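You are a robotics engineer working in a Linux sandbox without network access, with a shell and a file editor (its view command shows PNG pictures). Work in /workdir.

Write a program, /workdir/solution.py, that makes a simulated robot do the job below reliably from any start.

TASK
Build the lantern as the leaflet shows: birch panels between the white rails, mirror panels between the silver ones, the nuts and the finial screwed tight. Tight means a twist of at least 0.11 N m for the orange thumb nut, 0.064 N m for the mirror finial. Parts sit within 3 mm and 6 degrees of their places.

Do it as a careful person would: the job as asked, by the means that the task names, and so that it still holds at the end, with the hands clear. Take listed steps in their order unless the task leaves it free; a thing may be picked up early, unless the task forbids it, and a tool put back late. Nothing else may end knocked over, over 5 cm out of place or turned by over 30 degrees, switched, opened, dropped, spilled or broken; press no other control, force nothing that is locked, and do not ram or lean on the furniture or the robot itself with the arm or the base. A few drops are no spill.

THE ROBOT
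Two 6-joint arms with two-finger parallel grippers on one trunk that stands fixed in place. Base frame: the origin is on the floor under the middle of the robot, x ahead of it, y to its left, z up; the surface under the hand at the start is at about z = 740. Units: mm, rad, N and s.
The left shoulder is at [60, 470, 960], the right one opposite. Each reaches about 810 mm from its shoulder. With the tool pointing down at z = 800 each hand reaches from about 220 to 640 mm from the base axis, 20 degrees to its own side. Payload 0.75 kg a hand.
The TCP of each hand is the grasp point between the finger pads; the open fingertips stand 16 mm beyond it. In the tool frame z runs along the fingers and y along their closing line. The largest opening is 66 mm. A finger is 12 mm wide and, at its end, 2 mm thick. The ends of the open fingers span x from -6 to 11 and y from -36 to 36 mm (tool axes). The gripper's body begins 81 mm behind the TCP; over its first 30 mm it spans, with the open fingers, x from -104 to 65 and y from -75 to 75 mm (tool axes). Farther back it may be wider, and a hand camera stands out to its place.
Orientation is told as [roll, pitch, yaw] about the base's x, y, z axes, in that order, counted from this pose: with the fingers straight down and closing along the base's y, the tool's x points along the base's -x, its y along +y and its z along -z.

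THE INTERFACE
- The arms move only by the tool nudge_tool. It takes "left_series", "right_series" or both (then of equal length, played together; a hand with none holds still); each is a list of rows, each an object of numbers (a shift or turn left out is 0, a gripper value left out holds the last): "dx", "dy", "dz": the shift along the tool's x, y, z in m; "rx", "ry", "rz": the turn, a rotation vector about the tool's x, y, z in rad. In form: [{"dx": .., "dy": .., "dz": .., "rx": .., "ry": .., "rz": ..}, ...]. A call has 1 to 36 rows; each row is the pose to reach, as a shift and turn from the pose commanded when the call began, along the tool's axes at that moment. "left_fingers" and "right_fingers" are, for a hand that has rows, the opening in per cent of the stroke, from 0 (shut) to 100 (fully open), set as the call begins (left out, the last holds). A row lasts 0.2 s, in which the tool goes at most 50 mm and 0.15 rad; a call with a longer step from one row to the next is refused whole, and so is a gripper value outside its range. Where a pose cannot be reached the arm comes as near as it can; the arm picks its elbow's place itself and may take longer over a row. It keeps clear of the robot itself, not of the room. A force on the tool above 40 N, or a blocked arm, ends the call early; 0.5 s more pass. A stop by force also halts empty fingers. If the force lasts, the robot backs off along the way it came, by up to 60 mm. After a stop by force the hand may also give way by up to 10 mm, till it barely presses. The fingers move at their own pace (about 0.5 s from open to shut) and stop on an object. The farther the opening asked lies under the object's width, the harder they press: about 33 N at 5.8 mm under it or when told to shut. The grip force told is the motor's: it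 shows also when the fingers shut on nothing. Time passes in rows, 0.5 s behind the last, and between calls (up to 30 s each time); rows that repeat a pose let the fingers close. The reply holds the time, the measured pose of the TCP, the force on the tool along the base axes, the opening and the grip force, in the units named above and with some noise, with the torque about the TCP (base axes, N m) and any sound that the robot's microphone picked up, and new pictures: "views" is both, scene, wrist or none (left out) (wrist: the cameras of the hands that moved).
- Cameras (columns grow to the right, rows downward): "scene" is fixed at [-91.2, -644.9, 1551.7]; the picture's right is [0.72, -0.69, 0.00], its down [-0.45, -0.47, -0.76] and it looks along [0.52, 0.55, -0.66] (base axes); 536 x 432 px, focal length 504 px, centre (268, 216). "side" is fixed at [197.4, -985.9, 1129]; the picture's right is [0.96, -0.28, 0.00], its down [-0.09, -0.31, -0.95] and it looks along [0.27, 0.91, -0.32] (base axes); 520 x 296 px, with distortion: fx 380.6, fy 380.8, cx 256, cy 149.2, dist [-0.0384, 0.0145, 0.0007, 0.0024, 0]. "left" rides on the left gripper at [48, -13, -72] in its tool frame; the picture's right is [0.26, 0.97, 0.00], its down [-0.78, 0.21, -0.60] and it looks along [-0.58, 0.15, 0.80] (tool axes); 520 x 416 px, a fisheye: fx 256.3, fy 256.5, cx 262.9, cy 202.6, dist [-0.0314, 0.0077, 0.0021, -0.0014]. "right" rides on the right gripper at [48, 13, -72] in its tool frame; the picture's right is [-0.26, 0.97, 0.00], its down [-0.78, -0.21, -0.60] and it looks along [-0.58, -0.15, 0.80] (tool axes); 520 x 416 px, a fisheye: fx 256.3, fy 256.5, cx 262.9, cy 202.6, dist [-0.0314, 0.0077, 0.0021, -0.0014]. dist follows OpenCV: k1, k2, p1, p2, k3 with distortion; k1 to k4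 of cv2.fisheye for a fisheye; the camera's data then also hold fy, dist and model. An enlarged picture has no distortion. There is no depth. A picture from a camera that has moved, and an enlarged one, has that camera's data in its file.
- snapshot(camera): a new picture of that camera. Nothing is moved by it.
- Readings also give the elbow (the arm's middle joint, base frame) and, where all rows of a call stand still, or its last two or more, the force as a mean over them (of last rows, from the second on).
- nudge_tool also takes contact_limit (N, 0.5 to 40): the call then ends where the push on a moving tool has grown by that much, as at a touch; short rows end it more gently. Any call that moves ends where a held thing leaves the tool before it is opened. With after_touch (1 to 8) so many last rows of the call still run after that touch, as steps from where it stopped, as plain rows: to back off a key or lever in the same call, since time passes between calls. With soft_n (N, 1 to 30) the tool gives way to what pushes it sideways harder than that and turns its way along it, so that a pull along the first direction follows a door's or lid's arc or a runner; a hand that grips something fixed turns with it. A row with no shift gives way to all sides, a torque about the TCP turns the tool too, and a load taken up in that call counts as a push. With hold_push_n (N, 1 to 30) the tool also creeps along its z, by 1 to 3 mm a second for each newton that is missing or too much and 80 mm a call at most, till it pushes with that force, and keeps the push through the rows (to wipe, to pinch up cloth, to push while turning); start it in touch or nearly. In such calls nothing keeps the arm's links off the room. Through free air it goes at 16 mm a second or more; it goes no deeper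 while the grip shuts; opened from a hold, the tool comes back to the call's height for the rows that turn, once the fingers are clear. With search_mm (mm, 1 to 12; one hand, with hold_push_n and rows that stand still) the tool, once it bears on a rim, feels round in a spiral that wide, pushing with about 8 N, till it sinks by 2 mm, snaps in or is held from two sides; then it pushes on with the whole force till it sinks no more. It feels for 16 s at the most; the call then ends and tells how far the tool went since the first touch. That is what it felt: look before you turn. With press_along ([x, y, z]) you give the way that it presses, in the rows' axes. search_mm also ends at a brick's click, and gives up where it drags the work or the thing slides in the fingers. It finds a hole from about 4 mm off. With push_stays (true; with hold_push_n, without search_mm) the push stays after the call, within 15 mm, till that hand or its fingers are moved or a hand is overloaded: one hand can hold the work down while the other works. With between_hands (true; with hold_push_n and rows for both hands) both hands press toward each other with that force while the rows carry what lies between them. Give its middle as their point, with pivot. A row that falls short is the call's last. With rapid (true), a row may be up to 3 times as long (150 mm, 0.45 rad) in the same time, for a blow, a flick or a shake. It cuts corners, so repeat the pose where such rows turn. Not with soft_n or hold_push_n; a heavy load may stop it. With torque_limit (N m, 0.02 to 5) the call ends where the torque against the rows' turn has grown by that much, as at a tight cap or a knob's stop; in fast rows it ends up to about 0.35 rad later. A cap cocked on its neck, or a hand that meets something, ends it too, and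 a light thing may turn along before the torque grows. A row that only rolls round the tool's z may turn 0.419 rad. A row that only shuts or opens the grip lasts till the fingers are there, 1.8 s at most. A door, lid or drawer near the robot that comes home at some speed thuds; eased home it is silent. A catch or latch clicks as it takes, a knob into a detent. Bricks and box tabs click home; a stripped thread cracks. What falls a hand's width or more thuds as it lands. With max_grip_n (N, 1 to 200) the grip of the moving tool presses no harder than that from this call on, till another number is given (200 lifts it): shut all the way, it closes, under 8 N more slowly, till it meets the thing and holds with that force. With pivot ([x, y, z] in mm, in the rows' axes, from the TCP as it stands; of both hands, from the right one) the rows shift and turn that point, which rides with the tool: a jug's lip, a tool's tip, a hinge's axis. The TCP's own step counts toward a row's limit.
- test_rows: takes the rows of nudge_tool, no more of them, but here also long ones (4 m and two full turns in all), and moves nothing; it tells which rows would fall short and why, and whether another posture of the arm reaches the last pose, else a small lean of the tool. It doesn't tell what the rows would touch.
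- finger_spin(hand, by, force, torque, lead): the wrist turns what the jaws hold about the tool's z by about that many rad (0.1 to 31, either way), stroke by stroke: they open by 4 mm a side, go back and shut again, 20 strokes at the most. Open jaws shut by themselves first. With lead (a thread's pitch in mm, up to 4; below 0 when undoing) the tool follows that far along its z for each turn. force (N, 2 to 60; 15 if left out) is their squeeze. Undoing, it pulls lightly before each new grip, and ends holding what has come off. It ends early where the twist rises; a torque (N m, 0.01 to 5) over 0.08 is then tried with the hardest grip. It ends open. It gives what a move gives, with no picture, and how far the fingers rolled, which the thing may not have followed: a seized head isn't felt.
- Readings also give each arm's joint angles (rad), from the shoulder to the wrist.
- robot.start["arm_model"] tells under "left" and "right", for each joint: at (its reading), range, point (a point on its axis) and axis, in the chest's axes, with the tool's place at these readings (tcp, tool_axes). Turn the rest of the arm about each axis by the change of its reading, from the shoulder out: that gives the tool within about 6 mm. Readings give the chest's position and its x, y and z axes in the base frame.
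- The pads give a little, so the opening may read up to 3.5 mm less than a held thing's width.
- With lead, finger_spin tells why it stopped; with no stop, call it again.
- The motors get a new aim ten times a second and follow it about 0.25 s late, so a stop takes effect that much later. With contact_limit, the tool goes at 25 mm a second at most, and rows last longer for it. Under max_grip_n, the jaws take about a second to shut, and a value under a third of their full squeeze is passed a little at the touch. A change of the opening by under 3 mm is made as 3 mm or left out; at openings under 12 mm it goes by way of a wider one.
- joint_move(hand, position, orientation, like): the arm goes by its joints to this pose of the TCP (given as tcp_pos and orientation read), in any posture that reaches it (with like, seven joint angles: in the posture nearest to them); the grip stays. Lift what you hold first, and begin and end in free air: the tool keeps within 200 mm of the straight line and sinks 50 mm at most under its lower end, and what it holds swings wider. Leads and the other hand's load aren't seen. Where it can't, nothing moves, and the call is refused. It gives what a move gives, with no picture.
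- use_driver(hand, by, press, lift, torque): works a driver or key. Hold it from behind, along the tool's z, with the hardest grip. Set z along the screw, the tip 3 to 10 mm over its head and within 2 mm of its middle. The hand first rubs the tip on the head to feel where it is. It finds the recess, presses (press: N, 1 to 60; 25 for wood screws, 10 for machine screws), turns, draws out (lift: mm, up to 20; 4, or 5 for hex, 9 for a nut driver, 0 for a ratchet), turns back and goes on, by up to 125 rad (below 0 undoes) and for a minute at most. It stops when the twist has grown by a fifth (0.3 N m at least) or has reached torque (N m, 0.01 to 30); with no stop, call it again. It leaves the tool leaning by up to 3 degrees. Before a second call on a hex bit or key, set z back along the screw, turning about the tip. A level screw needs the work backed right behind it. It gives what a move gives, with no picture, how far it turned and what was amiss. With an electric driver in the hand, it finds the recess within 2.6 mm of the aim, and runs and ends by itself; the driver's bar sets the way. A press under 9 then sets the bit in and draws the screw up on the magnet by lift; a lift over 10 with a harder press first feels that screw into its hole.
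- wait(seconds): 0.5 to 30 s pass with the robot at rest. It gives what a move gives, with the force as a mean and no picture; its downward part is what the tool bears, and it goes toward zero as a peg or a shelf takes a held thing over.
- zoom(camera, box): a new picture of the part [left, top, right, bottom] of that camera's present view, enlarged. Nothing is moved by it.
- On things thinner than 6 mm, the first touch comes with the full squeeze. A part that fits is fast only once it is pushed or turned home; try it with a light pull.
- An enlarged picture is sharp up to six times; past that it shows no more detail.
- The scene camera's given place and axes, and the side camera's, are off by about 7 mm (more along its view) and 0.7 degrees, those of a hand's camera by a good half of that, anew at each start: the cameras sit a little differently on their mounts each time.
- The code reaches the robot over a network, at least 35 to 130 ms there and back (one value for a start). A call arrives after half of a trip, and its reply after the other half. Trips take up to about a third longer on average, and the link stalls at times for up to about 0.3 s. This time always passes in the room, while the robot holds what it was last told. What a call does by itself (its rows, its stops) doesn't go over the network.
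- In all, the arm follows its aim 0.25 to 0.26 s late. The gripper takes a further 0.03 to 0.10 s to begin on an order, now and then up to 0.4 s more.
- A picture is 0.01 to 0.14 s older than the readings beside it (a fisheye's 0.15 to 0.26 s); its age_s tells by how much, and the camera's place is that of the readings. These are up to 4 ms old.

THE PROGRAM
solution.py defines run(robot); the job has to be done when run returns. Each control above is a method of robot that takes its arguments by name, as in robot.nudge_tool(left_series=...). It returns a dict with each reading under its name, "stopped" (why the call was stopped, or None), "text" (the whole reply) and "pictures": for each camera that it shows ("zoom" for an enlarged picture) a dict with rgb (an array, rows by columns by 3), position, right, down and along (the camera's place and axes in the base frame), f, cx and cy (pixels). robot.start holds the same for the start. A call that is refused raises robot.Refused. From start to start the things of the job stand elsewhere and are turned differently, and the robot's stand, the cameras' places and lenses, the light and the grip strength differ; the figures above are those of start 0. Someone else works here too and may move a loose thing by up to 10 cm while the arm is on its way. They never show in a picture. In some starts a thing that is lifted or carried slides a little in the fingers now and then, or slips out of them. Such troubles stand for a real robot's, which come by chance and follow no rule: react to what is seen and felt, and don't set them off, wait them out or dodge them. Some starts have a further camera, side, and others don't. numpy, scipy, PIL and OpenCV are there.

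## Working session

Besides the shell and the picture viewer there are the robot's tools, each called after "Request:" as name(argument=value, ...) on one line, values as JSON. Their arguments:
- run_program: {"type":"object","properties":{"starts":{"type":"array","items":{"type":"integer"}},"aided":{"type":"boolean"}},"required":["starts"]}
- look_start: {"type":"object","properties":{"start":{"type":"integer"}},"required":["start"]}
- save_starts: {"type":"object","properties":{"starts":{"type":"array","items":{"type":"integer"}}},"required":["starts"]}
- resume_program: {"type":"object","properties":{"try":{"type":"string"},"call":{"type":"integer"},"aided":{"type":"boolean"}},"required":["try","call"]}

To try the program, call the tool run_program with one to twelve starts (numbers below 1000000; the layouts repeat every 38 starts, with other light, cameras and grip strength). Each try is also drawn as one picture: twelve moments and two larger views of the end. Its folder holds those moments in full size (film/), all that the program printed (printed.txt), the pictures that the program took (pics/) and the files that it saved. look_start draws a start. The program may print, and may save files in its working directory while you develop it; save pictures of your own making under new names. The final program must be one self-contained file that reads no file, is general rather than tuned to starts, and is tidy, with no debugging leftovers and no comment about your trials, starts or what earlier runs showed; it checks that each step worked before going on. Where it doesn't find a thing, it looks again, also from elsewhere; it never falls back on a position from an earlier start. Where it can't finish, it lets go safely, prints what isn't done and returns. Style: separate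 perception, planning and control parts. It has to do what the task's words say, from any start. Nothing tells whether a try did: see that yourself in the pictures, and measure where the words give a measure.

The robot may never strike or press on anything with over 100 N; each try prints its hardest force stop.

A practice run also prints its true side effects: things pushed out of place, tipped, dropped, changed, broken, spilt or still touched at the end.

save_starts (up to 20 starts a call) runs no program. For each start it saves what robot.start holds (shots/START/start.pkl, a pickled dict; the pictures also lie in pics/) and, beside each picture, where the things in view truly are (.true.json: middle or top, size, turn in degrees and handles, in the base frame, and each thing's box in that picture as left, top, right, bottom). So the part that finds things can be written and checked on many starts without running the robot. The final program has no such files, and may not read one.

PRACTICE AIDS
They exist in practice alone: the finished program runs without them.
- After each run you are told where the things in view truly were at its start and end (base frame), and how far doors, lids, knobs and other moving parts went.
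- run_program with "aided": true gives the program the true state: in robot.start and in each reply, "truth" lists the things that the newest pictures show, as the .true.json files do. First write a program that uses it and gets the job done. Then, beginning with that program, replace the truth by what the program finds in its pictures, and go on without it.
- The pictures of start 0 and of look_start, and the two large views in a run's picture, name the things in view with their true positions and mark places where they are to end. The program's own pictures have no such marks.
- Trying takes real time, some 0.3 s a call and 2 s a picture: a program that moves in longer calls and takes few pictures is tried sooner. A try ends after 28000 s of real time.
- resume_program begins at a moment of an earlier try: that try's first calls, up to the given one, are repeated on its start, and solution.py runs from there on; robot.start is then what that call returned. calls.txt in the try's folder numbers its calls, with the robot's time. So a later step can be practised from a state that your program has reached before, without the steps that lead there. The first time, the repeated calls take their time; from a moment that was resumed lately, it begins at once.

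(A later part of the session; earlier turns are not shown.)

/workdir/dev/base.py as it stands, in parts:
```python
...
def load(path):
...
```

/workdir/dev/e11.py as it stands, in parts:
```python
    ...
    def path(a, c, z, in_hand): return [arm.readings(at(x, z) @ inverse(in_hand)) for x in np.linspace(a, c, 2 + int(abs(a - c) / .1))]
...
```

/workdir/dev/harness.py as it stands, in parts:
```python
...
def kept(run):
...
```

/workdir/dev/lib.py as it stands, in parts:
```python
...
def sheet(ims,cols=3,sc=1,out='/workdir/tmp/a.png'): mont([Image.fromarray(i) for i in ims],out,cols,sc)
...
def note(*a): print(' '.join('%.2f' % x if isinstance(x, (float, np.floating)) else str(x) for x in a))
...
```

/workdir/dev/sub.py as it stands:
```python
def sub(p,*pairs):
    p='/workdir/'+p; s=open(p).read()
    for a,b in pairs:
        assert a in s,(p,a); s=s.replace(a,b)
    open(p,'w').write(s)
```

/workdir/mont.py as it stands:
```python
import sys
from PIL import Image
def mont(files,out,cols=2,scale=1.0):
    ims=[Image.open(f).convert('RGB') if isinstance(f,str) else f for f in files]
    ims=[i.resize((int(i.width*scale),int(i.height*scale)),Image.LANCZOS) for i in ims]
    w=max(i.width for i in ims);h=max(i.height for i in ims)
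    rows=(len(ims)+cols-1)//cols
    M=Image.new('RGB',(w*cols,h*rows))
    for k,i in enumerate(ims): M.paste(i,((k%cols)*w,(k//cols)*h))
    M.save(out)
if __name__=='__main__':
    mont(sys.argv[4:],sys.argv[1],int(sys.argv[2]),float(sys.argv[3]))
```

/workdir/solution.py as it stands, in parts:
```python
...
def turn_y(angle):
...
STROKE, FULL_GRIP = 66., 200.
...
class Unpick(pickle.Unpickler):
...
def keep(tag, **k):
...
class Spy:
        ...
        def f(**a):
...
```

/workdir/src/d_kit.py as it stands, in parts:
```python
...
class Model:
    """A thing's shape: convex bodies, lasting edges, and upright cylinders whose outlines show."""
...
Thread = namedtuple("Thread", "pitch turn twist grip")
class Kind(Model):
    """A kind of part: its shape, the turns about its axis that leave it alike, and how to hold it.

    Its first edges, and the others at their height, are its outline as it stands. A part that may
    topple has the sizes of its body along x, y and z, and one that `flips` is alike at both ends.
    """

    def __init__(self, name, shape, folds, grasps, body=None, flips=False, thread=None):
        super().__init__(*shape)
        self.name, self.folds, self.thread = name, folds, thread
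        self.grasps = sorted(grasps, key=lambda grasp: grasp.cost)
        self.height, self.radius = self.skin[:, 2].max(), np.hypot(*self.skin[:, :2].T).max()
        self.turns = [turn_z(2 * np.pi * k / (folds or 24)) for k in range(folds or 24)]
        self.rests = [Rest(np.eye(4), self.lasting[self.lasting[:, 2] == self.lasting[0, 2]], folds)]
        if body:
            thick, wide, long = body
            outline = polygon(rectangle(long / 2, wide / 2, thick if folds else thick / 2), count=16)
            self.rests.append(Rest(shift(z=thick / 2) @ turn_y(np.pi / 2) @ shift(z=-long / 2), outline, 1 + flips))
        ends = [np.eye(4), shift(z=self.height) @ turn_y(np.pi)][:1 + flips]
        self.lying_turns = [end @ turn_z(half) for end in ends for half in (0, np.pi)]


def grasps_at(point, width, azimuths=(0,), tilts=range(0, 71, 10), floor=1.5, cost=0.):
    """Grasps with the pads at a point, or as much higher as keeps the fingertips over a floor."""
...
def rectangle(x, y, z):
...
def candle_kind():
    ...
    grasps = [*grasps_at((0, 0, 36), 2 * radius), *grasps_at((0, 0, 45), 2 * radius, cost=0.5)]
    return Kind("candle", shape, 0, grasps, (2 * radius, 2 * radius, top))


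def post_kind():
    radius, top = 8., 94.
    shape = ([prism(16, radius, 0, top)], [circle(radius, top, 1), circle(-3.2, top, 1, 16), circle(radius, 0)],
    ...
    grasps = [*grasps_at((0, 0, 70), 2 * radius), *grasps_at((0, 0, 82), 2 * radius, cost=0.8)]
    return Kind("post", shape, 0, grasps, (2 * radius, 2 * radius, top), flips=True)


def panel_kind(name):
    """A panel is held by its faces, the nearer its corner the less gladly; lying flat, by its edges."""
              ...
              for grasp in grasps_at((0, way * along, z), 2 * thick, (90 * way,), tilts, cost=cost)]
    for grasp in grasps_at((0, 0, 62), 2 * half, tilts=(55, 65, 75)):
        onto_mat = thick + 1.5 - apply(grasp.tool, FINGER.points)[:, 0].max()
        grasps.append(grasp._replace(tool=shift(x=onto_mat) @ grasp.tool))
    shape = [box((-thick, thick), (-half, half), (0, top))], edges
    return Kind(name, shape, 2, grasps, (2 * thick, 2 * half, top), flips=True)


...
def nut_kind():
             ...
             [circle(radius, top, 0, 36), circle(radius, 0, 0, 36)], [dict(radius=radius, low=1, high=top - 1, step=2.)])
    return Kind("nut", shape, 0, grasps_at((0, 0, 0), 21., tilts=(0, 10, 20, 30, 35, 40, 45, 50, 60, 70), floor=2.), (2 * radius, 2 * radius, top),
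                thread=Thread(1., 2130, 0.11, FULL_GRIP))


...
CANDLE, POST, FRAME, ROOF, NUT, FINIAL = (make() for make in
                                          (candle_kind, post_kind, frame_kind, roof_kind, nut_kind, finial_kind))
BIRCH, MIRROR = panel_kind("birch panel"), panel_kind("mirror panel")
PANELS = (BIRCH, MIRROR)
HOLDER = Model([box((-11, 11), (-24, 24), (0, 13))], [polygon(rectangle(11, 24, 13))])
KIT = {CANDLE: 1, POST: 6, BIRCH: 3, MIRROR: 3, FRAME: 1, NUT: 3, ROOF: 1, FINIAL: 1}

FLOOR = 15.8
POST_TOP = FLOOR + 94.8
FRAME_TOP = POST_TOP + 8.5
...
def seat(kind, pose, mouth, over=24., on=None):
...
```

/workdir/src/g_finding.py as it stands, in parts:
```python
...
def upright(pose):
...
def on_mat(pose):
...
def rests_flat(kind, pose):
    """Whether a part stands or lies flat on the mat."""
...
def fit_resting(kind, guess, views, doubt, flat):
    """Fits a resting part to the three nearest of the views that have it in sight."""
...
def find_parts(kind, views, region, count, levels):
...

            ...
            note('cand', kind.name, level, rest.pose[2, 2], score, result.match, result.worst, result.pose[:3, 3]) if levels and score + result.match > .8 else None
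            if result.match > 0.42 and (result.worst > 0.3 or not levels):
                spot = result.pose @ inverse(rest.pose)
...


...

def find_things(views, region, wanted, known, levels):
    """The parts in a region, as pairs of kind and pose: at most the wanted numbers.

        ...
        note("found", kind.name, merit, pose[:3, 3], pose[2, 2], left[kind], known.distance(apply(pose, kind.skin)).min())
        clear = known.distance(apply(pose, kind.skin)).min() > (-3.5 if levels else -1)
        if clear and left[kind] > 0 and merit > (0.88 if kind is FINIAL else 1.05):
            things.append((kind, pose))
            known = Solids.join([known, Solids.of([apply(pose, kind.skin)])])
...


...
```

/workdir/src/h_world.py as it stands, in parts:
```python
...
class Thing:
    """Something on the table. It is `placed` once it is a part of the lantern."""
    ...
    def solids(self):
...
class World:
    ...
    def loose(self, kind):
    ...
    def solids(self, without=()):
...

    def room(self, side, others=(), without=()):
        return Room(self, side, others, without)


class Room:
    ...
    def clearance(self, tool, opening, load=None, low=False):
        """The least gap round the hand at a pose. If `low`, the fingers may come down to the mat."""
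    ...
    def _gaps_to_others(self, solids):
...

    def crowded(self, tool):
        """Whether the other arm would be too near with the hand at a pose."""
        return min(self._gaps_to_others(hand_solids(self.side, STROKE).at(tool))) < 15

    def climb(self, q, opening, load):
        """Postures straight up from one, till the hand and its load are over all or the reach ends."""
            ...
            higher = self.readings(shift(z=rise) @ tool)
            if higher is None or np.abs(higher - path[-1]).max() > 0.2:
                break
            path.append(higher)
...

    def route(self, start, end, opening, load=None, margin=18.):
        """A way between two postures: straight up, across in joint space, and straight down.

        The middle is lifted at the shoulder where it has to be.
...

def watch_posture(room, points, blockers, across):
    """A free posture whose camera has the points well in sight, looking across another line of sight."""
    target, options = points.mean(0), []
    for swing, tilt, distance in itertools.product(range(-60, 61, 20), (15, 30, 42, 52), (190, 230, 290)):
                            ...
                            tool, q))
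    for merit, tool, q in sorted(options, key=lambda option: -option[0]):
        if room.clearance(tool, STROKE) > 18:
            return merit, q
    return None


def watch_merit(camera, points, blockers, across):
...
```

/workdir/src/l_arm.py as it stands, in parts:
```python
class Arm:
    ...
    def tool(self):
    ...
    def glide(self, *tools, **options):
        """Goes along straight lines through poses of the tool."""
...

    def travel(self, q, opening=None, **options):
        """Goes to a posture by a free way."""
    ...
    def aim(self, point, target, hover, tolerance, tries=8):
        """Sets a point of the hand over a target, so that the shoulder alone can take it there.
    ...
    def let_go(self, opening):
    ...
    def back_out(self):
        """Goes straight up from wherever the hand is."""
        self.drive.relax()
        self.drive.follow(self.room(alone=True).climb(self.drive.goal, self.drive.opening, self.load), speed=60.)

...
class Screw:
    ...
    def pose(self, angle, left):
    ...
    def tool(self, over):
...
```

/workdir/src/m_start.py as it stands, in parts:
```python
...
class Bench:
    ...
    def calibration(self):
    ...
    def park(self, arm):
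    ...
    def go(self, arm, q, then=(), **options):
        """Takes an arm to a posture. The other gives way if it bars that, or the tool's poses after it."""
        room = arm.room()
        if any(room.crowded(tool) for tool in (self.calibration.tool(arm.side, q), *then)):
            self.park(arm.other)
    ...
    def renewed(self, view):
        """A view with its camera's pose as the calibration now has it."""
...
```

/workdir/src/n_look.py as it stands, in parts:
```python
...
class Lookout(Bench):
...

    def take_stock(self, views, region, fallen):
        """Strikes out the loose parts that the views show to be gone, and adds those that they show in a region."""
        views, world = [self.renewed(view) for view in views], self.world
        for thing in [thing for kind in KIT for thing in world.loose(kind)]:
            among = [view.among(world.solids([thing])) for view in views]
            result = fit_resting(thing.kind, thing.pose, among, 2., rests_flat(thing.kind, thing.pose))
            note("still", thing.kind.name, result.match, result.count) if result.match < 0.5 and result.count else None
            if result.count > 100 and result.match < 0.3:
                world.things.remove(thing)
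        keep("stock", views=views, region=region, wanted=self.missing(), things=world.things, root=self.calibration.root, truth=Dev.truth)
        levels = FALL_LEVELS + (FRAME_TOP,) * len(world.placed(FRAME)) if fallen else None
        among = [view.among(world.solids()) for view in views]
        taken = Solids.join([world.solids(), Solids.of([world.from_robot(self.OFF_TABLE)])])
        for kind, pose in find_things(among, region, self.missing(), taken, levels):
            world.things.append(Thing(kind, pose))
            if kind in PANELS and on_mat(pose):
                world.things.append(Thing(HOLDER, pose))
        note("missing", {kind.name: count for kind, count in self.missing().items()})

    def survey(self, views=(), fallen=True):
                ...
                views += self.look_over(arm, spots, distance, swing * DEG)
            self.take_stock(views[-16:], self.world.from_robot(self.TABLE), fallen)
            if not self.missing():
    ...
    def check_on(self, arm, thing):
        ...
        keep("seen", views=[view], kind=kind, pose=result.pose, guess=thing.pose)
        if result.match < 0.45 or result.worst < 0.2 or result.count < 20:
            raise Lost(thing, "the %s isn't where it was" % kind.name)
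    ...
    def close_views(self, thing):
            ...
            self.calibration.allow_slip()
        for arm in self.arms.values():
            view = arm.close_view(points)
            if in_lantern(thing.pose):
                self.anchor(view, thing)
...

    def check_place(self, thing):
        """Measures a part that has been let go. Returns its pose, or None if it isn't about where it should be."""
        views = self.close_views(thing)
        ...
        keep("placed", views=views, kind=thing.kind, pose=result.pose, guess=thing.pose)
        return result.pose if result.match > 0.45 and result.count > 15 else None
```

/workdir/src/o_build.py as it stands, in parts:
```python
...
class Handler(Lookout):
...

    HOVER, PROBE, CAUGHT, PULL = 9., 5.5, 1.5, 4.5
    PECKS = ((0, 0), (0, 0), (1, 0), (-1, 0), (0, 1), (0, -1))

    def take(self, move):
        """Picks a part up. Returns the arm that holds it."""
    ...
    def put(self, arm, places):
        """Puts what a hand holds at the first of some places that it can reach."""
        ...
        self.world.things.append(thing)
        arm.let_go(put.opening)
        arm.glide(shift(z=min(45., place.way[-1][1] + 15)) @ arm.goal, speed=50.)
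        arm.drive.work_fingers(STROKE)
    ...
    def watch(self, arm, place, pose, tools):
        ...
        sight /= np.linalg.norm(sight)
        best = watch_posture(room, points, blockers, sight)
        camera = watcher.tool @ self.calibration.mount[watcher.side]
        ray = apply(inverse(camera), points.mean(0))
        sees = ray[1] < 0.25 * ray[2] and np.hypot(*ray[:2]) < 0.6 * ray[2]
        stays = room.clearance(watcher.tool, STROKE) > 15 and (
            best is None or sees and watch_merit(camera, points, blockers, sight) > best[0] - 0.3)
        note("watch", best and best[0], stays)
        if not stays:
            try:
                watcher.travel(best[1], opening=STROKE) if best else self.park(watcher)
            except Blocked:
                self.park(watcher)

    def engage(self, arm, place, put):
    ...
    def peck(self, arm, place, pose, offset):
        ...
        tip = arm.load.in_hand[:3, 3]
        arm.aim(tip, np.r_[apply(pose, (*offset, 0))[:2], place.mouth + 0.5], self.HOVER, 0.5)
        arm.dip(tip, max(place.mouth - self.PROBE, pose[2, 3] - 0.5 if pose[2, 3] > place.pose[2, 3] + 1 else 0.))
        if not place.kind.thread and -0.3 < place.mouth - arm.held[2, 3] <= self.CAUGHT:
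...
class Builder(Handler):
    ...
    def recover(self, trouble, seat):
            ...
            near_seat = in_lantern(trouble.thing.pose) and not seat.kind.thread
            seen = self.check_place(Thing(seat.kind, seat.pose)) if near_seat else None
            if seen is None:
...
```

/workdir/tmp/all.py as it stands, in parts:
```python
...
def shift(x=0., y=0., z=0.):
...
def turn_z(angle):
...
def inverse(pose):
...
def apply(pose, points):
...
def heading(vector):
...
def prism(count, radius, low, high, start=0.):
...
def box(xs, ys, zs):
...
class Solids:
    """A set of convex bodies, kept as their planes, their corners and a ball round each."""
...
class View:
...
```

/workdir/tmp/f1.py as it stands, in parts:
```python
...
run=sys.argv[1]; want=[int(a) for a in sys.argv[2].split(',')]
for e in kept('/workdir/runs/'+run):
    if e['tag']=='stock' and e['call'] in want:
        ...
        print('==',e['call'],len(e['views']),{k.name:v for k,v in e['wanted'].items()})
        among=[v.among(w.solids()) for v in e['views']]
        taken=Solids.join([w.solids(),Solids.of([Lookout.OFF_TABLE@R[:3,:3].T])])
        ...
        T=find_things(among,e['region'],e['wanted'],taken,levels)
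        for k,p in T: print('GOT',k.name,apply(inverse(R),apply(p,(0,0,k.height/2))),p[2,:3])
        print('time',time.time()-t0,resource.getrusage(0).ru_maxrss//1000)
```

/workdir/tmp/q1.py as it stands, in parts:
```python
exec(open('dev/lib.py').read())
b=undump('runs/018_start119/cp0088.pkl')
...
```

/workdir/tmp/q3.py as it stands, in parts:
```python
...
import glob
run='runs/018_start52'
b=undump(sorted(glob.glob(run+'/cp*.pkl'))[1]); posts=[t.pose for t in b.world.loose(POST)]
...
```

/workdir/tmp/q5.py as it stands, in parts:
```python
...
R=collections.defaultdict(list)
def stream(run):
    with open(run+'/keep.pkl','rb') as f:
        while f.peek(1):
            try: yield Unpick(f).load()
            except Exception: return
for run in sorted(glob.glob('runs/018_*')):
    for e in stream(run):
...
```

```bash
cd /workdir && python3 - <<'EOF'
exec(open('/workdir/dev/sub.py').read())
sub('src/d_kit.py',
 ('radius, top = 8., 94.','radius, top = 8., 94.5'),
 ('''    for grasp in grasps_at((0, 0, 62), 2 * half, tilts=(55, 65, 75)):
        onto_mat = thick + 1.5 - apply(grasp.tool, FINGER.points)[:, 0].max()
        grasps.append(grasp._replace(tool=shift(x=onto_mat) @ grasp.tool))
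''','''    for z, cost in ((62, 0.), (74, 0.7), (50, 0.7)):
        for grasp in grasps_at((0, 0, z), 2 * half, tilts=(55, 65, 75), cost=cost):
            onto_mat = thick + 1.5 - apply(grasp.tool, FINGER.points)[:, 0].max()
            grasps.append(grasp._replace(tool=shift(x=onto_mat) @ grasp.tool))
'''),
 ('''HOLDER = Model([box((-11, 11), (-24, 24), (0, 13))], [polygon(rectangle(11, 24, 13))])
''','''HOLDER = Model([box((-11, 11), (-24, 24), (0, 13))], [polygon(rectangle(11, 24, 13))])
PEG = Model([prism(8, 4.5, 0, 21)], [circle(4.5, 21)])
# What keeps a part upright on the mat, and stays there.
STANDS = {POST: PEG, BIRCH: HOLDER, MIRROR: HOLDER}
'''))
sub('src/g_finding.py',
 ('(result.worst > 0.3 or not levels)','(result.worst > 0.3 or upright(rest.pose))'),
 ('''        clear = known.distance(apply(pose, kind.skin)).min() > (-3.5 if levels else -1)
''','''        clear = (known.distance(apply(pose, kind.skin)).min() > (-3.5 if levels else -1)
                 and known.distance(apply(pose, kind.solids.balls[:1, :3]))[0] > 1)
'''))
sub('src/h_world.py',
 ('''    def room(self, side, others=(), without=()):''','''    def parts(self, without=()):
        """The solids of all things but the stands."""
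        return self.solids([*without, *(thing for thing in self.things if thing.kind in STANDS.values())])

    def room(self, side, others=(), without=()):'''),
 ('''    def crowded(self, tool):
        """Whether the other arm would be too near with the hand at a pose."""
        return min(self._gaps_to_others(hand_solids(self.side, STROKE).at(tool))) < 15

''','''    def elbow_room(self, tool):
        """The gap to the other arm with the hand at a pose."""
        return min(self._gaps_to_others(hand_solids(self.side, STROKE).at(tool)))

    def widest_opening(self, tool, least):
        """How far the fingers may open at a pose with room to spare."""
        return next((opening for opening in (STROKE, 48., 32.)
                     if opening > least and self.clearance(tool, opening, low=True) > 8), least)

'''),
 ('''            if higher is None or np.abs(higher - path[-1]).max() > 0.2:
''','''            if higher is None or np.abs(higher - path[-1]).max() > 0.2 or self.elbow_room(shift(z=rise) @ tool) < 0:
'''),
 ('''    def route(self, start, end, opening, load=None, margin=18.):
        """A way between two postures: straight up, across in joint space, and straight down.
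''','''    def route(self, start, end, opening, load=None):
        """A free way between two postures, with a wide margin if there is one; or None."""
        return self._route(start, end, opening, load, 18.) or self._route(start, end, opening, load, 9.)

    def _route(self, start, end, opening, load, margin):
        """Straight up, across in joint space, and straight down.
'''),
 ('''        return min(self._gaps_to_others(hand_solids(self.side, STROKE).at(tool)))
''','''        return min([self.FAR] + self._gaps_to_others(hand_solids(self.side, STROKE).at(tool)))
'''),
 ('''def watch_posture(room, points, blockers, across):
    """A free posture whose camera has the points well in sight, looking across another line of sight."""
''','''def watch_postures(room, points, blockers, across):
    """Free postures whose camera sees the points across another line of sight, with their merits, the best first."""
'''),
 ('''    for merit, tool, q in sorted(options, key=lambda option: -option[0]):
        if room.clearance(tool, STROKE) > 18:
            return merit, q
    return None
''','''    options.sort(key=lambda option: -option[0])
    return list(itertools.islice(((merit, q) for merit, tool, q in options if room.clearance(tool, STROKE) > 18), 8))
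'''))
sub('src/l_arm.py',
 ('self.room(alone=True).climb(','self.room().climb('))
sub('src/m_start.py',
 ('any(room.crowded(tool) for tool','any(room.elbow_room(tool) < 15 for tool'))
sub('src/n_look.py',
 ('''    def take_stock(self, views, region, fallen):
        """Strikes out the loose parts that the views show to be gone, and adds those that they show in a region."""
        views, world = [self.renewed(view) for view in views], self.world
        for thing in [thing for kind in KIT for thing in world.loose(kind)]:
            among = [view.among(world.solids([thing])) for view in views]
            result = fit_resting(thing.kind, thing.pose, among, 2., rests_flat(thing.kind, thing.pose))
            note("still", thing.kind.name, result.match, result.count) if result.match < 0.5 and result.count else None
            if result.count > 100 and result.match < 0.3:
                world.things.remove(thing)
''','''    def strike_out(self, views):
        """Forgets the loose parts that the views show to be gone."""
        for thing in [thing for kind in KIT for thing in self.world.loose(kind)]:
            among = [self.renewed(view).among(self.world.solids([thing])) for view in views]
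            result = fit_resting(thing.kind, thing.pose, among, 2., rests_flat(thing.kind, thing.pose))
            note("still", thing.kind.name, result.match, result.count) if result.match < 0.5 and result.count else None
            if result.count > 100 and result.match < 0.35:
                self.world.things.remove(thing)

    def take_stock(self, views, region, fallen):
        """Adds the missing parts that the views show in a region."""
        views, world = [self.renewed(view) for view in views], self.world
'''),
 ('''        among = [view.among(world.solids()) for view in views]
        taken = Solids.join([world.solids(), ''','''        among = [view.among(world.parts()) for view in views]
        taken = Solids.join([world.parts(), '''),
 ('''            if kind in PANELS and on_mat(pose):
                world.things.append(Thing(HOLDER, pose))
''','''            if kind in STANDS and not fallen:
                world.things.append(Thing(STANDS[kind], pose))
'''),
 ('''            self.take_stock(views[-16:], self''','''            if fallen:
                self.strike_out(views[-16:])
            self.take_stock(views[-16:], self'''),
 ('''        if result.match < 0.45 or result.worst < 0.2 or result.count < 20:''',
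  '''        if result.match < 0.45 or result.count < 20 or result.worst < 0.2 and not upright(thing.pose):'''),
 ('''    def check_place(self, thing):
        """Measures a part that has been let go. Returns its pose, or None if it isn't about where it should be."""''',
  '''    def check_place(self, thing, least_match=0.45):
        """Measures a part that has been let go. Returns its pose, or None if it isn't about where it should be."""'''),
 ('''result.pose if result.match > 0.45 and result.count > 15''','''result.pose if result.match > least_match and result.count > 15'''))
sub('src/o_build.py',
 ('''    PECKS = ((0, 0), (0, 0), (1, 0), (-1, 0), (0, 1), (0, -1))
''','''    # Where a part is tried on the mouth of its place: away from the arm's shoulder and across that.
    PECKS = ((0, 0), (0, 0), (-1.5, 0), (1.3, 0), (-0.7, 1.3), (-0.7, -1.3), (0.7, 1.3), (0.7, -1.3))
'''),
 ('''        arm.let_go(put.opening)
        arm.glide(shift(z=min(45.''','''        if not place.mouth:
            arm.let_go(put.grasp.width + self.STEADYING)
        arm.let_go(put.opening if place.mouth else arm.room(thing).widest_opening(arm.tool, put.opening))
        arm.glide(shift(z=min(45.'''),
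 ('''    HOVER, PROBE, CAUGHT, PULL = 9., 5.5, 1.5, 4.5
''','''    HOVER, PROBE, CAUGHT, PULL = 9., 5.5, 1.5, 4.5
    # The play with which the fingers steady a part that is left standing by itself.
    STEADYING = 4.
'''),
 ('''        best = watch_posture(room, points, blockers, sight)
''','''        options = watch_postures(room, points, blockers, sight)
'''),
 ('''        stays = room.clearance(watcher.tool, STROKE) > 15 and (
            best is None or sees and watch_merit(camera, points, blockers, sight) > best[0] - 0.3)
        note("watch", best and best[0], stays)
        if not stays:
            try:
                watcher.travel(best[1], opening=STROKE) if best else self.park(watcher)
            except Blocked:
                self.park(watcher)
''','''        merit = watch_merit(camera, points, blockers, sight) if sees else -np.inf
        if room.clearance(watcher.tool, STROKE) < 15:
            merit = None
        note("watch", [round(option[0], 1) for option in options], merit)
        for other_merit, q in options:
            if merit is not None and merit > other_merit - 0.3:
                return
            if watcher.can_travel(q):
                return watcher.travel(q, opening=STROKE)
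            note("watch blocked", other_merit)
        if merit is None:
            self.park(watcher)
'''),
 ('''        arm.aim(tip, np.r_[apply(pose, (*offset, 0))[:2], place.mouth + 0.5], self.HOVER, 0.5)
''','''        aside = apply(turn_z(heading(pose[:3, 3] - self.calibration.shoulder(arm.side))), (*offset, 0))
        arm.aim(tip, np.r_[(pose[:3, 3] + aside)[:2], place.mouth + 1], self.HOVER, 0.5)
'''),
 ('''        for arm in self.arms.values():
            arm.back_out()
''','''        for arm in sorted(self.arms.values(), key=lambda arm: -arm.tool[2, 3]):
            arm.back_out()
'''),
 ('self.check_place(Thing(seat.kind, seat.pose)) if near_seat','self.check_place(Thing(seat.kind, seat.pose), 0.6) if near_seat'),
)
sub('src/l_arm.py',
 ('''    def travel(self, q, opening=None, **options):''','''    def can_travel(self, q):
        return self.room().route(self.drive.goal, q, STROKE, self.load) is not None

    def travel(self, q, opening=None, **options):'''))
EOF
grep -n "\.solids(\[thing\])\|world.solids()" src/*.py | cut -c1-150; sed -i 's/w.solids()/w.parts()/g' tmp/f1.py; ./build.sh e14;  OMP_NUM_THREADS=1 python3 tmp/f1.py 018_start117 335,534,562 | grep -E "GOT|==|time"; OMP_NUM_THREADS=1 python3 tmp/f1.py 018_start390 214,298 | cut -c1-120 | head -50
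```

```text
src/i_grasps.py:111:    solids = world.solids()
src/n_look.py:32:            among = [self.renewed(view).among(self.world.solids([thing])) for view in views]
src/n_look.py:73:        view = arm.close_view(apply(thing.pose, kind.skin * [1.1, 1.1, 1])).among(self.world.solids([thing]))
src/n_look.py:91:            views.append(view.among(self.world.solids([thing])))
src/o_build.py:81:        blockers = Solids.join([self.world.solids(), hand_solids(arm.side, arm.load.grasp.width).at(arm.holding(meeting))])
== 335 4 {'birch panel': 1}
GOT birch panel [468.27 474.85 796.46] [0. 0. 1.]
time 3.1081647872924805 987
== 534 4 {'mirror panel': 1}
GOT mirror panel [553.59 424.51 796.3 ] [0. 0. 1.]
time 3.6132500171661377 987
== 562 4 {'mirror panel': 1}
GOT mirror panel [553.45 424.34 796.28] [0. 0. 1.]
time 3.916306257247925 987
== 214 4 {'post': 1}
cand post 7.00 0.00 0.40 0.40 0.32 [  71.12 -171.99   12.29]
cand post 7.00 0.00 0.40 0.47 0.19 [ 48.35 -21.95  12.92]
cand post 15.00 0.00 0.40 0.52 0.30 [  67.25 -162.92   16.51]
cand post 15.00 0.00 0.36 0.53 0.24 [ 47.24 -15.96  20.7 ]
time 2.119607925415039 559
== 298 12 {'post': 1}
cand post 7.00 1.00 0.37 0.52 0.42 [295.15 140.3    5.12]
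cand post 0.00 0.00 0.37 0.46 0.30 [232.84 367.25   7.88]
cand post 0.00 0.00 0.35 0.48 0.38 [  27.78 -203.61    7.95]
cand post -10.00 0.00 0.37 0.50 0.42 [333.29 271.71  -2.15]
cand post -10.00 0.00 0.36 0.47 0.41 [355.62 338.26  -1.94]
cand post 7.00 0.00 0.42 0.64 0.35 [ 46.53 -17.33  13.26]
cand post 7.00 0.00 0.37 0.48 0.37 [230.96 365.8   13.29]
cand post 15.00 0.00 0.37 0.47 0.35 [227.54 363.47  21.65]
cand post 15.00 0.00 0.35 0.54 0.24 [ 42.95 -14.96  21.35]
found post 0.95 [ 46.53 -17.33  13.26] -0.03 1 -6.94
found post 0.83 [  27.77 -203.62    8.  ] 0.00 1 89.62
found post 0.79 [295.15 140.3    5.12] 1.00 1 -2.42
found post 0.77 [333.3  271.71  -2.  ] 0.00 1 74.04
found post 0.75 [230.96 365.8   13.29] -0.01 1 28.27
found post 0.74 [227.54 363.47  21.65] -0.01 1 28.56
found post 0.74 [355.62 338.26  -2.  ] 0.00 1 27.85
time 11.867807626724243 638
```

```bash
cd /workdir && cat > tmp/q6.py <<'EOF'
exec(open('dev/lib.py').read())
ims=[]
def face(v,pose):
    s=np.sign(apply(inverse(pose),v.eye)[0]); P=np.stack(np.broadcast_arrays(2.45*s,np.linspace(-26,26,156)[None,:]*s,np.linspace(97,-4,303)[:,None]),-1)
    im=v.sample(v.pixels(apply(inverse(v.pose)@pose,P))).clip(0,255).astype(np.uint8); return im,s
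for run,cs in (('018_start52',(334,384,412)),('018_start132',(308,376,467,486))):
  for e in kept('runs/'+run):
    if e['tag'] in('placed','seen') and e['call'] in cs:
        for v in e['views']:
            eye=apply(inverse(e['pose']),v.eye)
            if abs(eye[0])>.3*np.linalg.norm(eye):
                im,s=face(v,e['pose']); cv2.putText(im,'%s %d %+d'%(run[9:],e['call'],s),(3,150),0,.45,(255,0,0)); ims.append(im)
sheet(ims,8)
EOF
python3 tmp/q6.py
```

```text
(no output)
```

View /workdir/tmp/a.png

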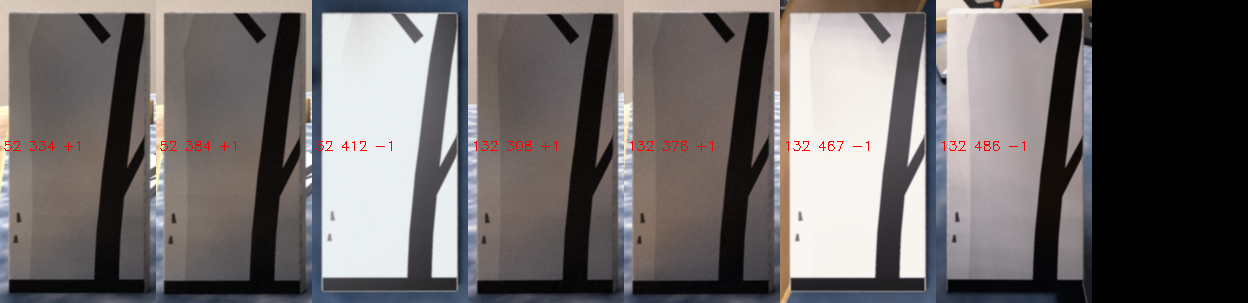

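```bash
cd /workdir && python3 - <<'EOF'
exec(open('/workdir/dev/sub.py').read())
sub('src/d_kit.py',
 ('''    Its first edges, and the others at their height, are its outline as it stands. A part that may
    topple has the sizes of its body along x, y and z, and one that `flips` is alike at both ends.
    """

    def __init__(self, name, shape, folds, grasps, body=None, flips=False, thread=None):
        super().__init__(*shape)
        self.name, self.folds, self.thread = name, folds, thread
''','''    Its first edges, and the others at their height, are its outline as it stands. A part that may
    topple has the sizes of its `body` along x, y and z. Unless it is alike at both ends, it has a
    `top_mark`: points where it looks lighter in red than at the same points of the other end.
    """

    def __init__(self, name, shape, folds, grasps, body=None, top_mark=None, thread=None):
        super().__init__(*shape)
        self.name, self.folds, self.top_mark, self.thread = name, folds, top_mark, thread
'''),
 ('''        if body:
            thick, wide, long = body
''','''        self.lying_turns = [np.eye(4), turn_z(np.pi)]
        if body:
            thick, wide, long = body
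            self.end_for_end = shift(z=long) @ turn_y(np.pi)
'''),
 ('''outline, 1 + flips))
        ends = [np.eye(4), shift(z=self.height) @ turn_y(np.pi)][:1 + flips]
        self.lying_turns = [end @ turn_z(half) for end in ends for half in (0, np.pi)]
''','''outline, 2))
            if top_mark is None:
                self.lying_turns += [self.end_for_end @ turn for turn in self.lying_turns]
'''),
 ('''(2 * radius, 2 * radius, top))


def post_kind''','''(2 * radius, 2 * radius, top), box((0,), (-1, 0, 1), (61, 64, 67)))


def post_kind'''),
 ('(2 * radius, 2 * radius, top), flips=True)','(2 * radius, 2 * radius, top))'),
 ('def panel_kind(name):','def panel_kind(name, top_mark=None):'),
 ('(2 * thick, 2 * half, top), flips=True)','(2 * thick, 2 * half, top), top_mark)'),
 ('''    return Kind("nut", shape, 0, grasps_at((0, 0, 0), 21., tilts=(0, 10, 20, 30, 35, 40, 45, 50, 60, 70), floor=2.), (2 * radius, 2 * radius, top),
                thread=Thread(1., 2130, 0.11, FULL_GRIP))''','''    grasps = grasps_at((0, 0, 0), 21., tilts=(0, 10, 20, 30, 35, 40, 45, 50, 60, 70), floor=2.)
    return Kind("nut", shape, 0, grasps, (2 * radius, 2 * radius, top), box((0,), (-2, 0, 2), (18, 19)),
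                Thread(1., 2130, 0.11, FULL_GRIP))'''),
 ('panel_kind("birch panel"), panel_kind("mirror panel")','panel_kind("birch panel", box((-1, 1), range(-20, 21, 5), (91,))), panel_kind("mirror panel")'))
sub('src/g_finding.py',
 ('''def find_things(''','''def right_way_round(kind, pose, views):
    """A lying part's pose, turned end for end if its top is at the other end."""
    if kind.top_mark is None or abs(pose[2, 2]) > 0.7:
        return pose
    near = sorted(views, key=lambda view: np.linalg.norm((view.eye - pose[:3, 3])[:2]))[:3]

    def red(either):
        colours = [view.colours(apply(either, kind.top_mark)) for view in near]
        return np.median(np.vstack(colours + [np.zeros(3)])[:, 0])

    return max((pose, pose @ kind.end_for_end), key=red)


def find_things('''),
 ('things.append((kind, pose))','things.append((kind, right_way_round(kind, pose, views)))'))
sub('tmp/f1.py',("for e in kept('/workdir/runs/'+run):","""def stream(run):
    with open(run+'/keep.pkl','rb') as f:
        while f.peek(1):
            try: yield Unpick(f).load()
            except Exception: return
for e in stream('/workdir/runs/'+run):"""),("p[2,:3])","p[:3,2],p[:3,3])"))
EOF
./build.sh e14; grep " missing " runs/018_start127/log.txt | head -1; OMP_NUM_THREADS=1 python3 tmp/f1.py 018_start127 $(grep " missing " runs/018_start127/log.txt | head -1 | awk '{print $1}') x | grep -E "==|time|finial|nut"; OMP_NUM_THREADS=1 python3 tmp/f1.py 018_start52 310,437,457,471 | grep -E "GOT|==|time"; python3 -c "
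exec(open('solution.py').read()); import resource; print(resource.getrusage(0).ru_maxrss//1000)"
```

```text
  64  101.8 missing {}
== 64 16 {'candle': 1, 'post': 6, 'birch panel': 3, 'mirror panel': 3, 'frame': 1, 'nut': 3, 'roof': 1, 'finial': 1}
found nut 1.62 [-384.25  -75.98    0.  ] 1.00 3 96.17
found nut 1.61 [-281.7    -4.52    0.  ] 1.00 2 86.15
found nut 1.60 [-327.64  -43.64    0.  ] 1.00 1 39.26
found finial 1.27 [-265.26  -82.61    0.  ] 1.00 1 46.28
found nut 0.92 [-265.66  -87.76    0.  ] 1.00 0 -7.54
found nut 0.86 [-338.59  116.48    0.  ] 1.00 0 -47.04
found nut 0.84 [373.52  88.93   0.  ] 1.00 0 -2.22
found nut 0.84 [246.25 261.55   0.  ] 1.00 0 19.85
found nut 0.82 [296.    43.31   0.  ] 1.00 0 -2.19
found nut 0.80 [152.87 207.84   0.  ] 1.00 0 4.56
found nut 0.76 [217.33  -0.27   0.  ] 1.00 0 -2.36
found nut 0.73 [315.82  55.24   0.  ] 1.00 0 -2.40
found nut 0.72 [394.87  98.82   0.  ] 1.00 0 -2.16
GOT nut [ 366.36 -387.21  760.24] [0. 0. 1.] [-384.25  -75.98    0.  ]
GOT nut [ 356.33 -262.62  760.24] [0. 0. 1.] [-281.7    -4.52    0.  ]
GOT nut [ 366.96 -322.02  760.24] [0. 0. 1.] [-327.64  -43.64    0.  ]
GOT finial [ 432.06 -287.79  761.49] [0. 0. 1.] [-265.26  -82.61    0.  ]
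time 14.924535036087036 255
== 310 4 {'birch panel': 1}
GOT birch panel [385.75  51.8  752.73] [1. 0. 0.] [  1.04 150.27   2.45]
time 3.2400503158569336 134
== 437 4 {'birch panel': 1}
GOT birch panel [373.68  54.8  752.6 ] [0.99 0.1  0.  ] [ -1.12 155.78   2.45]
time 2.7854301929473877 134
== 457 4 {'birch panel': 1, 'mirror panel': 1}
GOT birch panel [370.96  57.66 752.54] [ 0.99 -0.1  -0.  ] [ -0.01 168.57   2.45]
GOT mirror panel [371.94  57.5  742.54] [-0.99  0.1   0.  ] [ 92.86 158.2   -7.55]
time 2.9608192443847656 137
== 471 4 {'birch panel': 1}
time 2.9229867458343506 137
96
```

```bash
cd /workdir && wc -l src/*.py dev/harness.py dev/e14.py && cat dev/e14.py && cat dev/harness.py
```

```text
   179 src/a_geometry.py
   111 src/b_robot.py
    54 src/c_edges.py
   236 src/d_kit.py
   204 src/e_vision.py
   107 src/f_calibration.py
   275 src/g_finding.py
   230 src/h_world.py
   184 src/i_grasps.py
   167 src/k_control.py
   253 src/l_arm.py
   126 src/m_start.py
   111 src/n_look.py
   302 src/o_build.py
    70 dev/harness.py
    17 dev/e14.py
  2626 total
# full runs; starts >= 380 get forced drops on the way
if START >= 380:
    Dev.most_time = 1250; Dev.most_troubles = 14
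    RND = np.random.default_rng(START); old_travel = Arm.travel; LAST = [0.]
    def travel(self, q, opening=None, **options):
        if self.load and Dev.t > LAST[0] + 60 and RND.random() < 0.25:
            route = self.room().route(self.drive.goal, q, self.drive.opening, self.load)
            if route is not None:
                P = self.drive.timed(route, 220., 0.68); n = 1 + int(RND.random() * (len(P) - 1)); LAST[0] = Dev.t
                self.drive.send(P[:n]); note('DROPPED', self.load.thing.kind.name, self.held[:3, 3], n, len(P))
                self.drive.work_fingers(self.load.grasp.width + 12); self._check(self.drive.work_fingers(0.))
        return old_travel(self, q, opening, **options)
    Arm.travel = travel
def main(robot):
    b = resumed(robot)
    if b is None: return real_run(robot)
    b.build(); b.withdraw()


# ---------------- development harness ----------------
import os, pickle, time, traceback, io, sys, json
cv2.setNumThreads(1)
np.set_printoptions(precision=2, suppress=True, linewidth=200)
START = int(os.getcwd().rsplit('start', 1)[1]) if 'start' in os.getcwd() else -1
class Dev:
    troubles = 0; most_troubles = 8; most_time = 2600; most_wall = 3 * 3600; calls = 0; t = 0.; truth = None; t0 = time.time()
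def note(*a):
    Dev.troubles += a[0] == 'TROUBLE'
    with open('log.txt', 'a') as f:
        f.write('%4d %6.1f ' % (Dev.calls, Dev.t) + ' '.join('%.2f' % x if isinstance(x, (float, np.floating)) else str(x) for x in a) + '\n')
class Pick(pickle.Pickler):
    def persistent_id(s, o):
        if isinstance(o, Spy): return '@robot'
        if isinstance(o, (type, Model)) or callable(o):
            for k, v in globals().items():
                if v is o and (not isinstance(o, type) or o.__module__ == __name__): return k
class Unpick(pickle.Unpickler):
    def persistent_load(s, k): return Dev.robot if k == '@robot' else globals()[k]
def dump(name, obj):
    with open(name, 'wb') as f: Pick(f).dump(obj)
def undump(name):
    with open(name, 'rb') as f: return Unpick(f).load()
def keep(tag, **k):
    with open('keep.pkl', 'ab') as f: Pick(f).dump(dict(k, tag=tag, call=Dev.calls))
def kept(run):
    out = []
    with open(run + '/keep.pkl', 'rb') as f:
        while f.peek(1): out.append(Unpick(f).load())
    return out
def _slim(self):
    d = dict(self.__dict__); d['rgb'] = cv2.imencode('.png', np.rint(self.rgb).clip(0, 255).astype(np.uint8), [cv2.IMWRITE_PNG_COMPRESSION, 1])[1]; return d
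def _fat(self, d):
    self.__dict__.update(d); self.rgb = cv2.imdecode(d['rgb'], 1).astype(np.float32)
View.__getstate__, View.__setstate__ = _slim, _fat
View.__copy__ = lambda self: (v := object.__new__(View), v.__dict__.update(self.__dict__))[0]
class Spy:
    def __init__(s, robot):
        s.r = robot; s.start = robot.start; s.Refused = robot.Refused; Dev.robot = s; Dev.truth = robot.start.get('truth')
    def __getattr__(s, n):
        def f(**a):
            if Dev.troubles > Dev.most_troubles or Dev.t > Dev.most_time or time.time() - Dev.t0 > Dev.most_wall or os.path.exists('/workdir/tmp/abort'): raise Abort()
            Dev.calls += 1
            r = getattr(s.r, n)(**a); Dev.t = r.get('t', Dev.t); Dev.truth = r.get('truth') or Dev.truth
            extra = [l for l in r['text'].split('\n') if not l.startswith(('stops so far', 't:', 'left_', 'right_', 'chest', 'left joints', 'right joints'))]
            if n not in ('zoom', 'snapshot') and (extra or r['stopped']): note('TEXT', n, r['stopped'], ' | '.join(extra)[:600])
            with open('calls.pkl', 'ab') as g: pickle.dump((Dev.calls, n, a, {k: v for k, v in r.items() if k not in ('pictures', 'text')}), g)
            return r
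        return f
Dev.robot = None
def checkpoint(obj, name=''):
    dump('cp%04d.pkl' % Dev.calls, obj); note('CHECKPOINT', name, 'cpu', time.process_time(), 'wall', time.time() - Dev.t0)
def resumed(robot):
    if robot.start['t'] < 0.5: return None
    path = open('/workdir/tmp/resume.txt').read().strip()
    Dev.calls = int(path[-8:-4]); obj = undump(path); note('RESUMED', path)
    return obj
def truth(bench, name):
    return [(apply(bench.calibration.root, t['centre']), t) for t in Dev.truth if name in t['name']]
real_run = run
class Abort(BaseException): pass
def run(robot):
    robot = Spy(robot)
    try: main(robot)
    except (Exception, Abort):
        note(traceback.format_exc()); print(traceback.format_exc()[-400:])
    import resource; note('END cpu', time.process_time(), 'wall', time.time() - Dev.t0, 'rss', resource.getrusage(0).ru_maxrss // 1000)
def tw(p): return to_twist(p) / [1, 1, 1, DEG, DEG, DEG]
```

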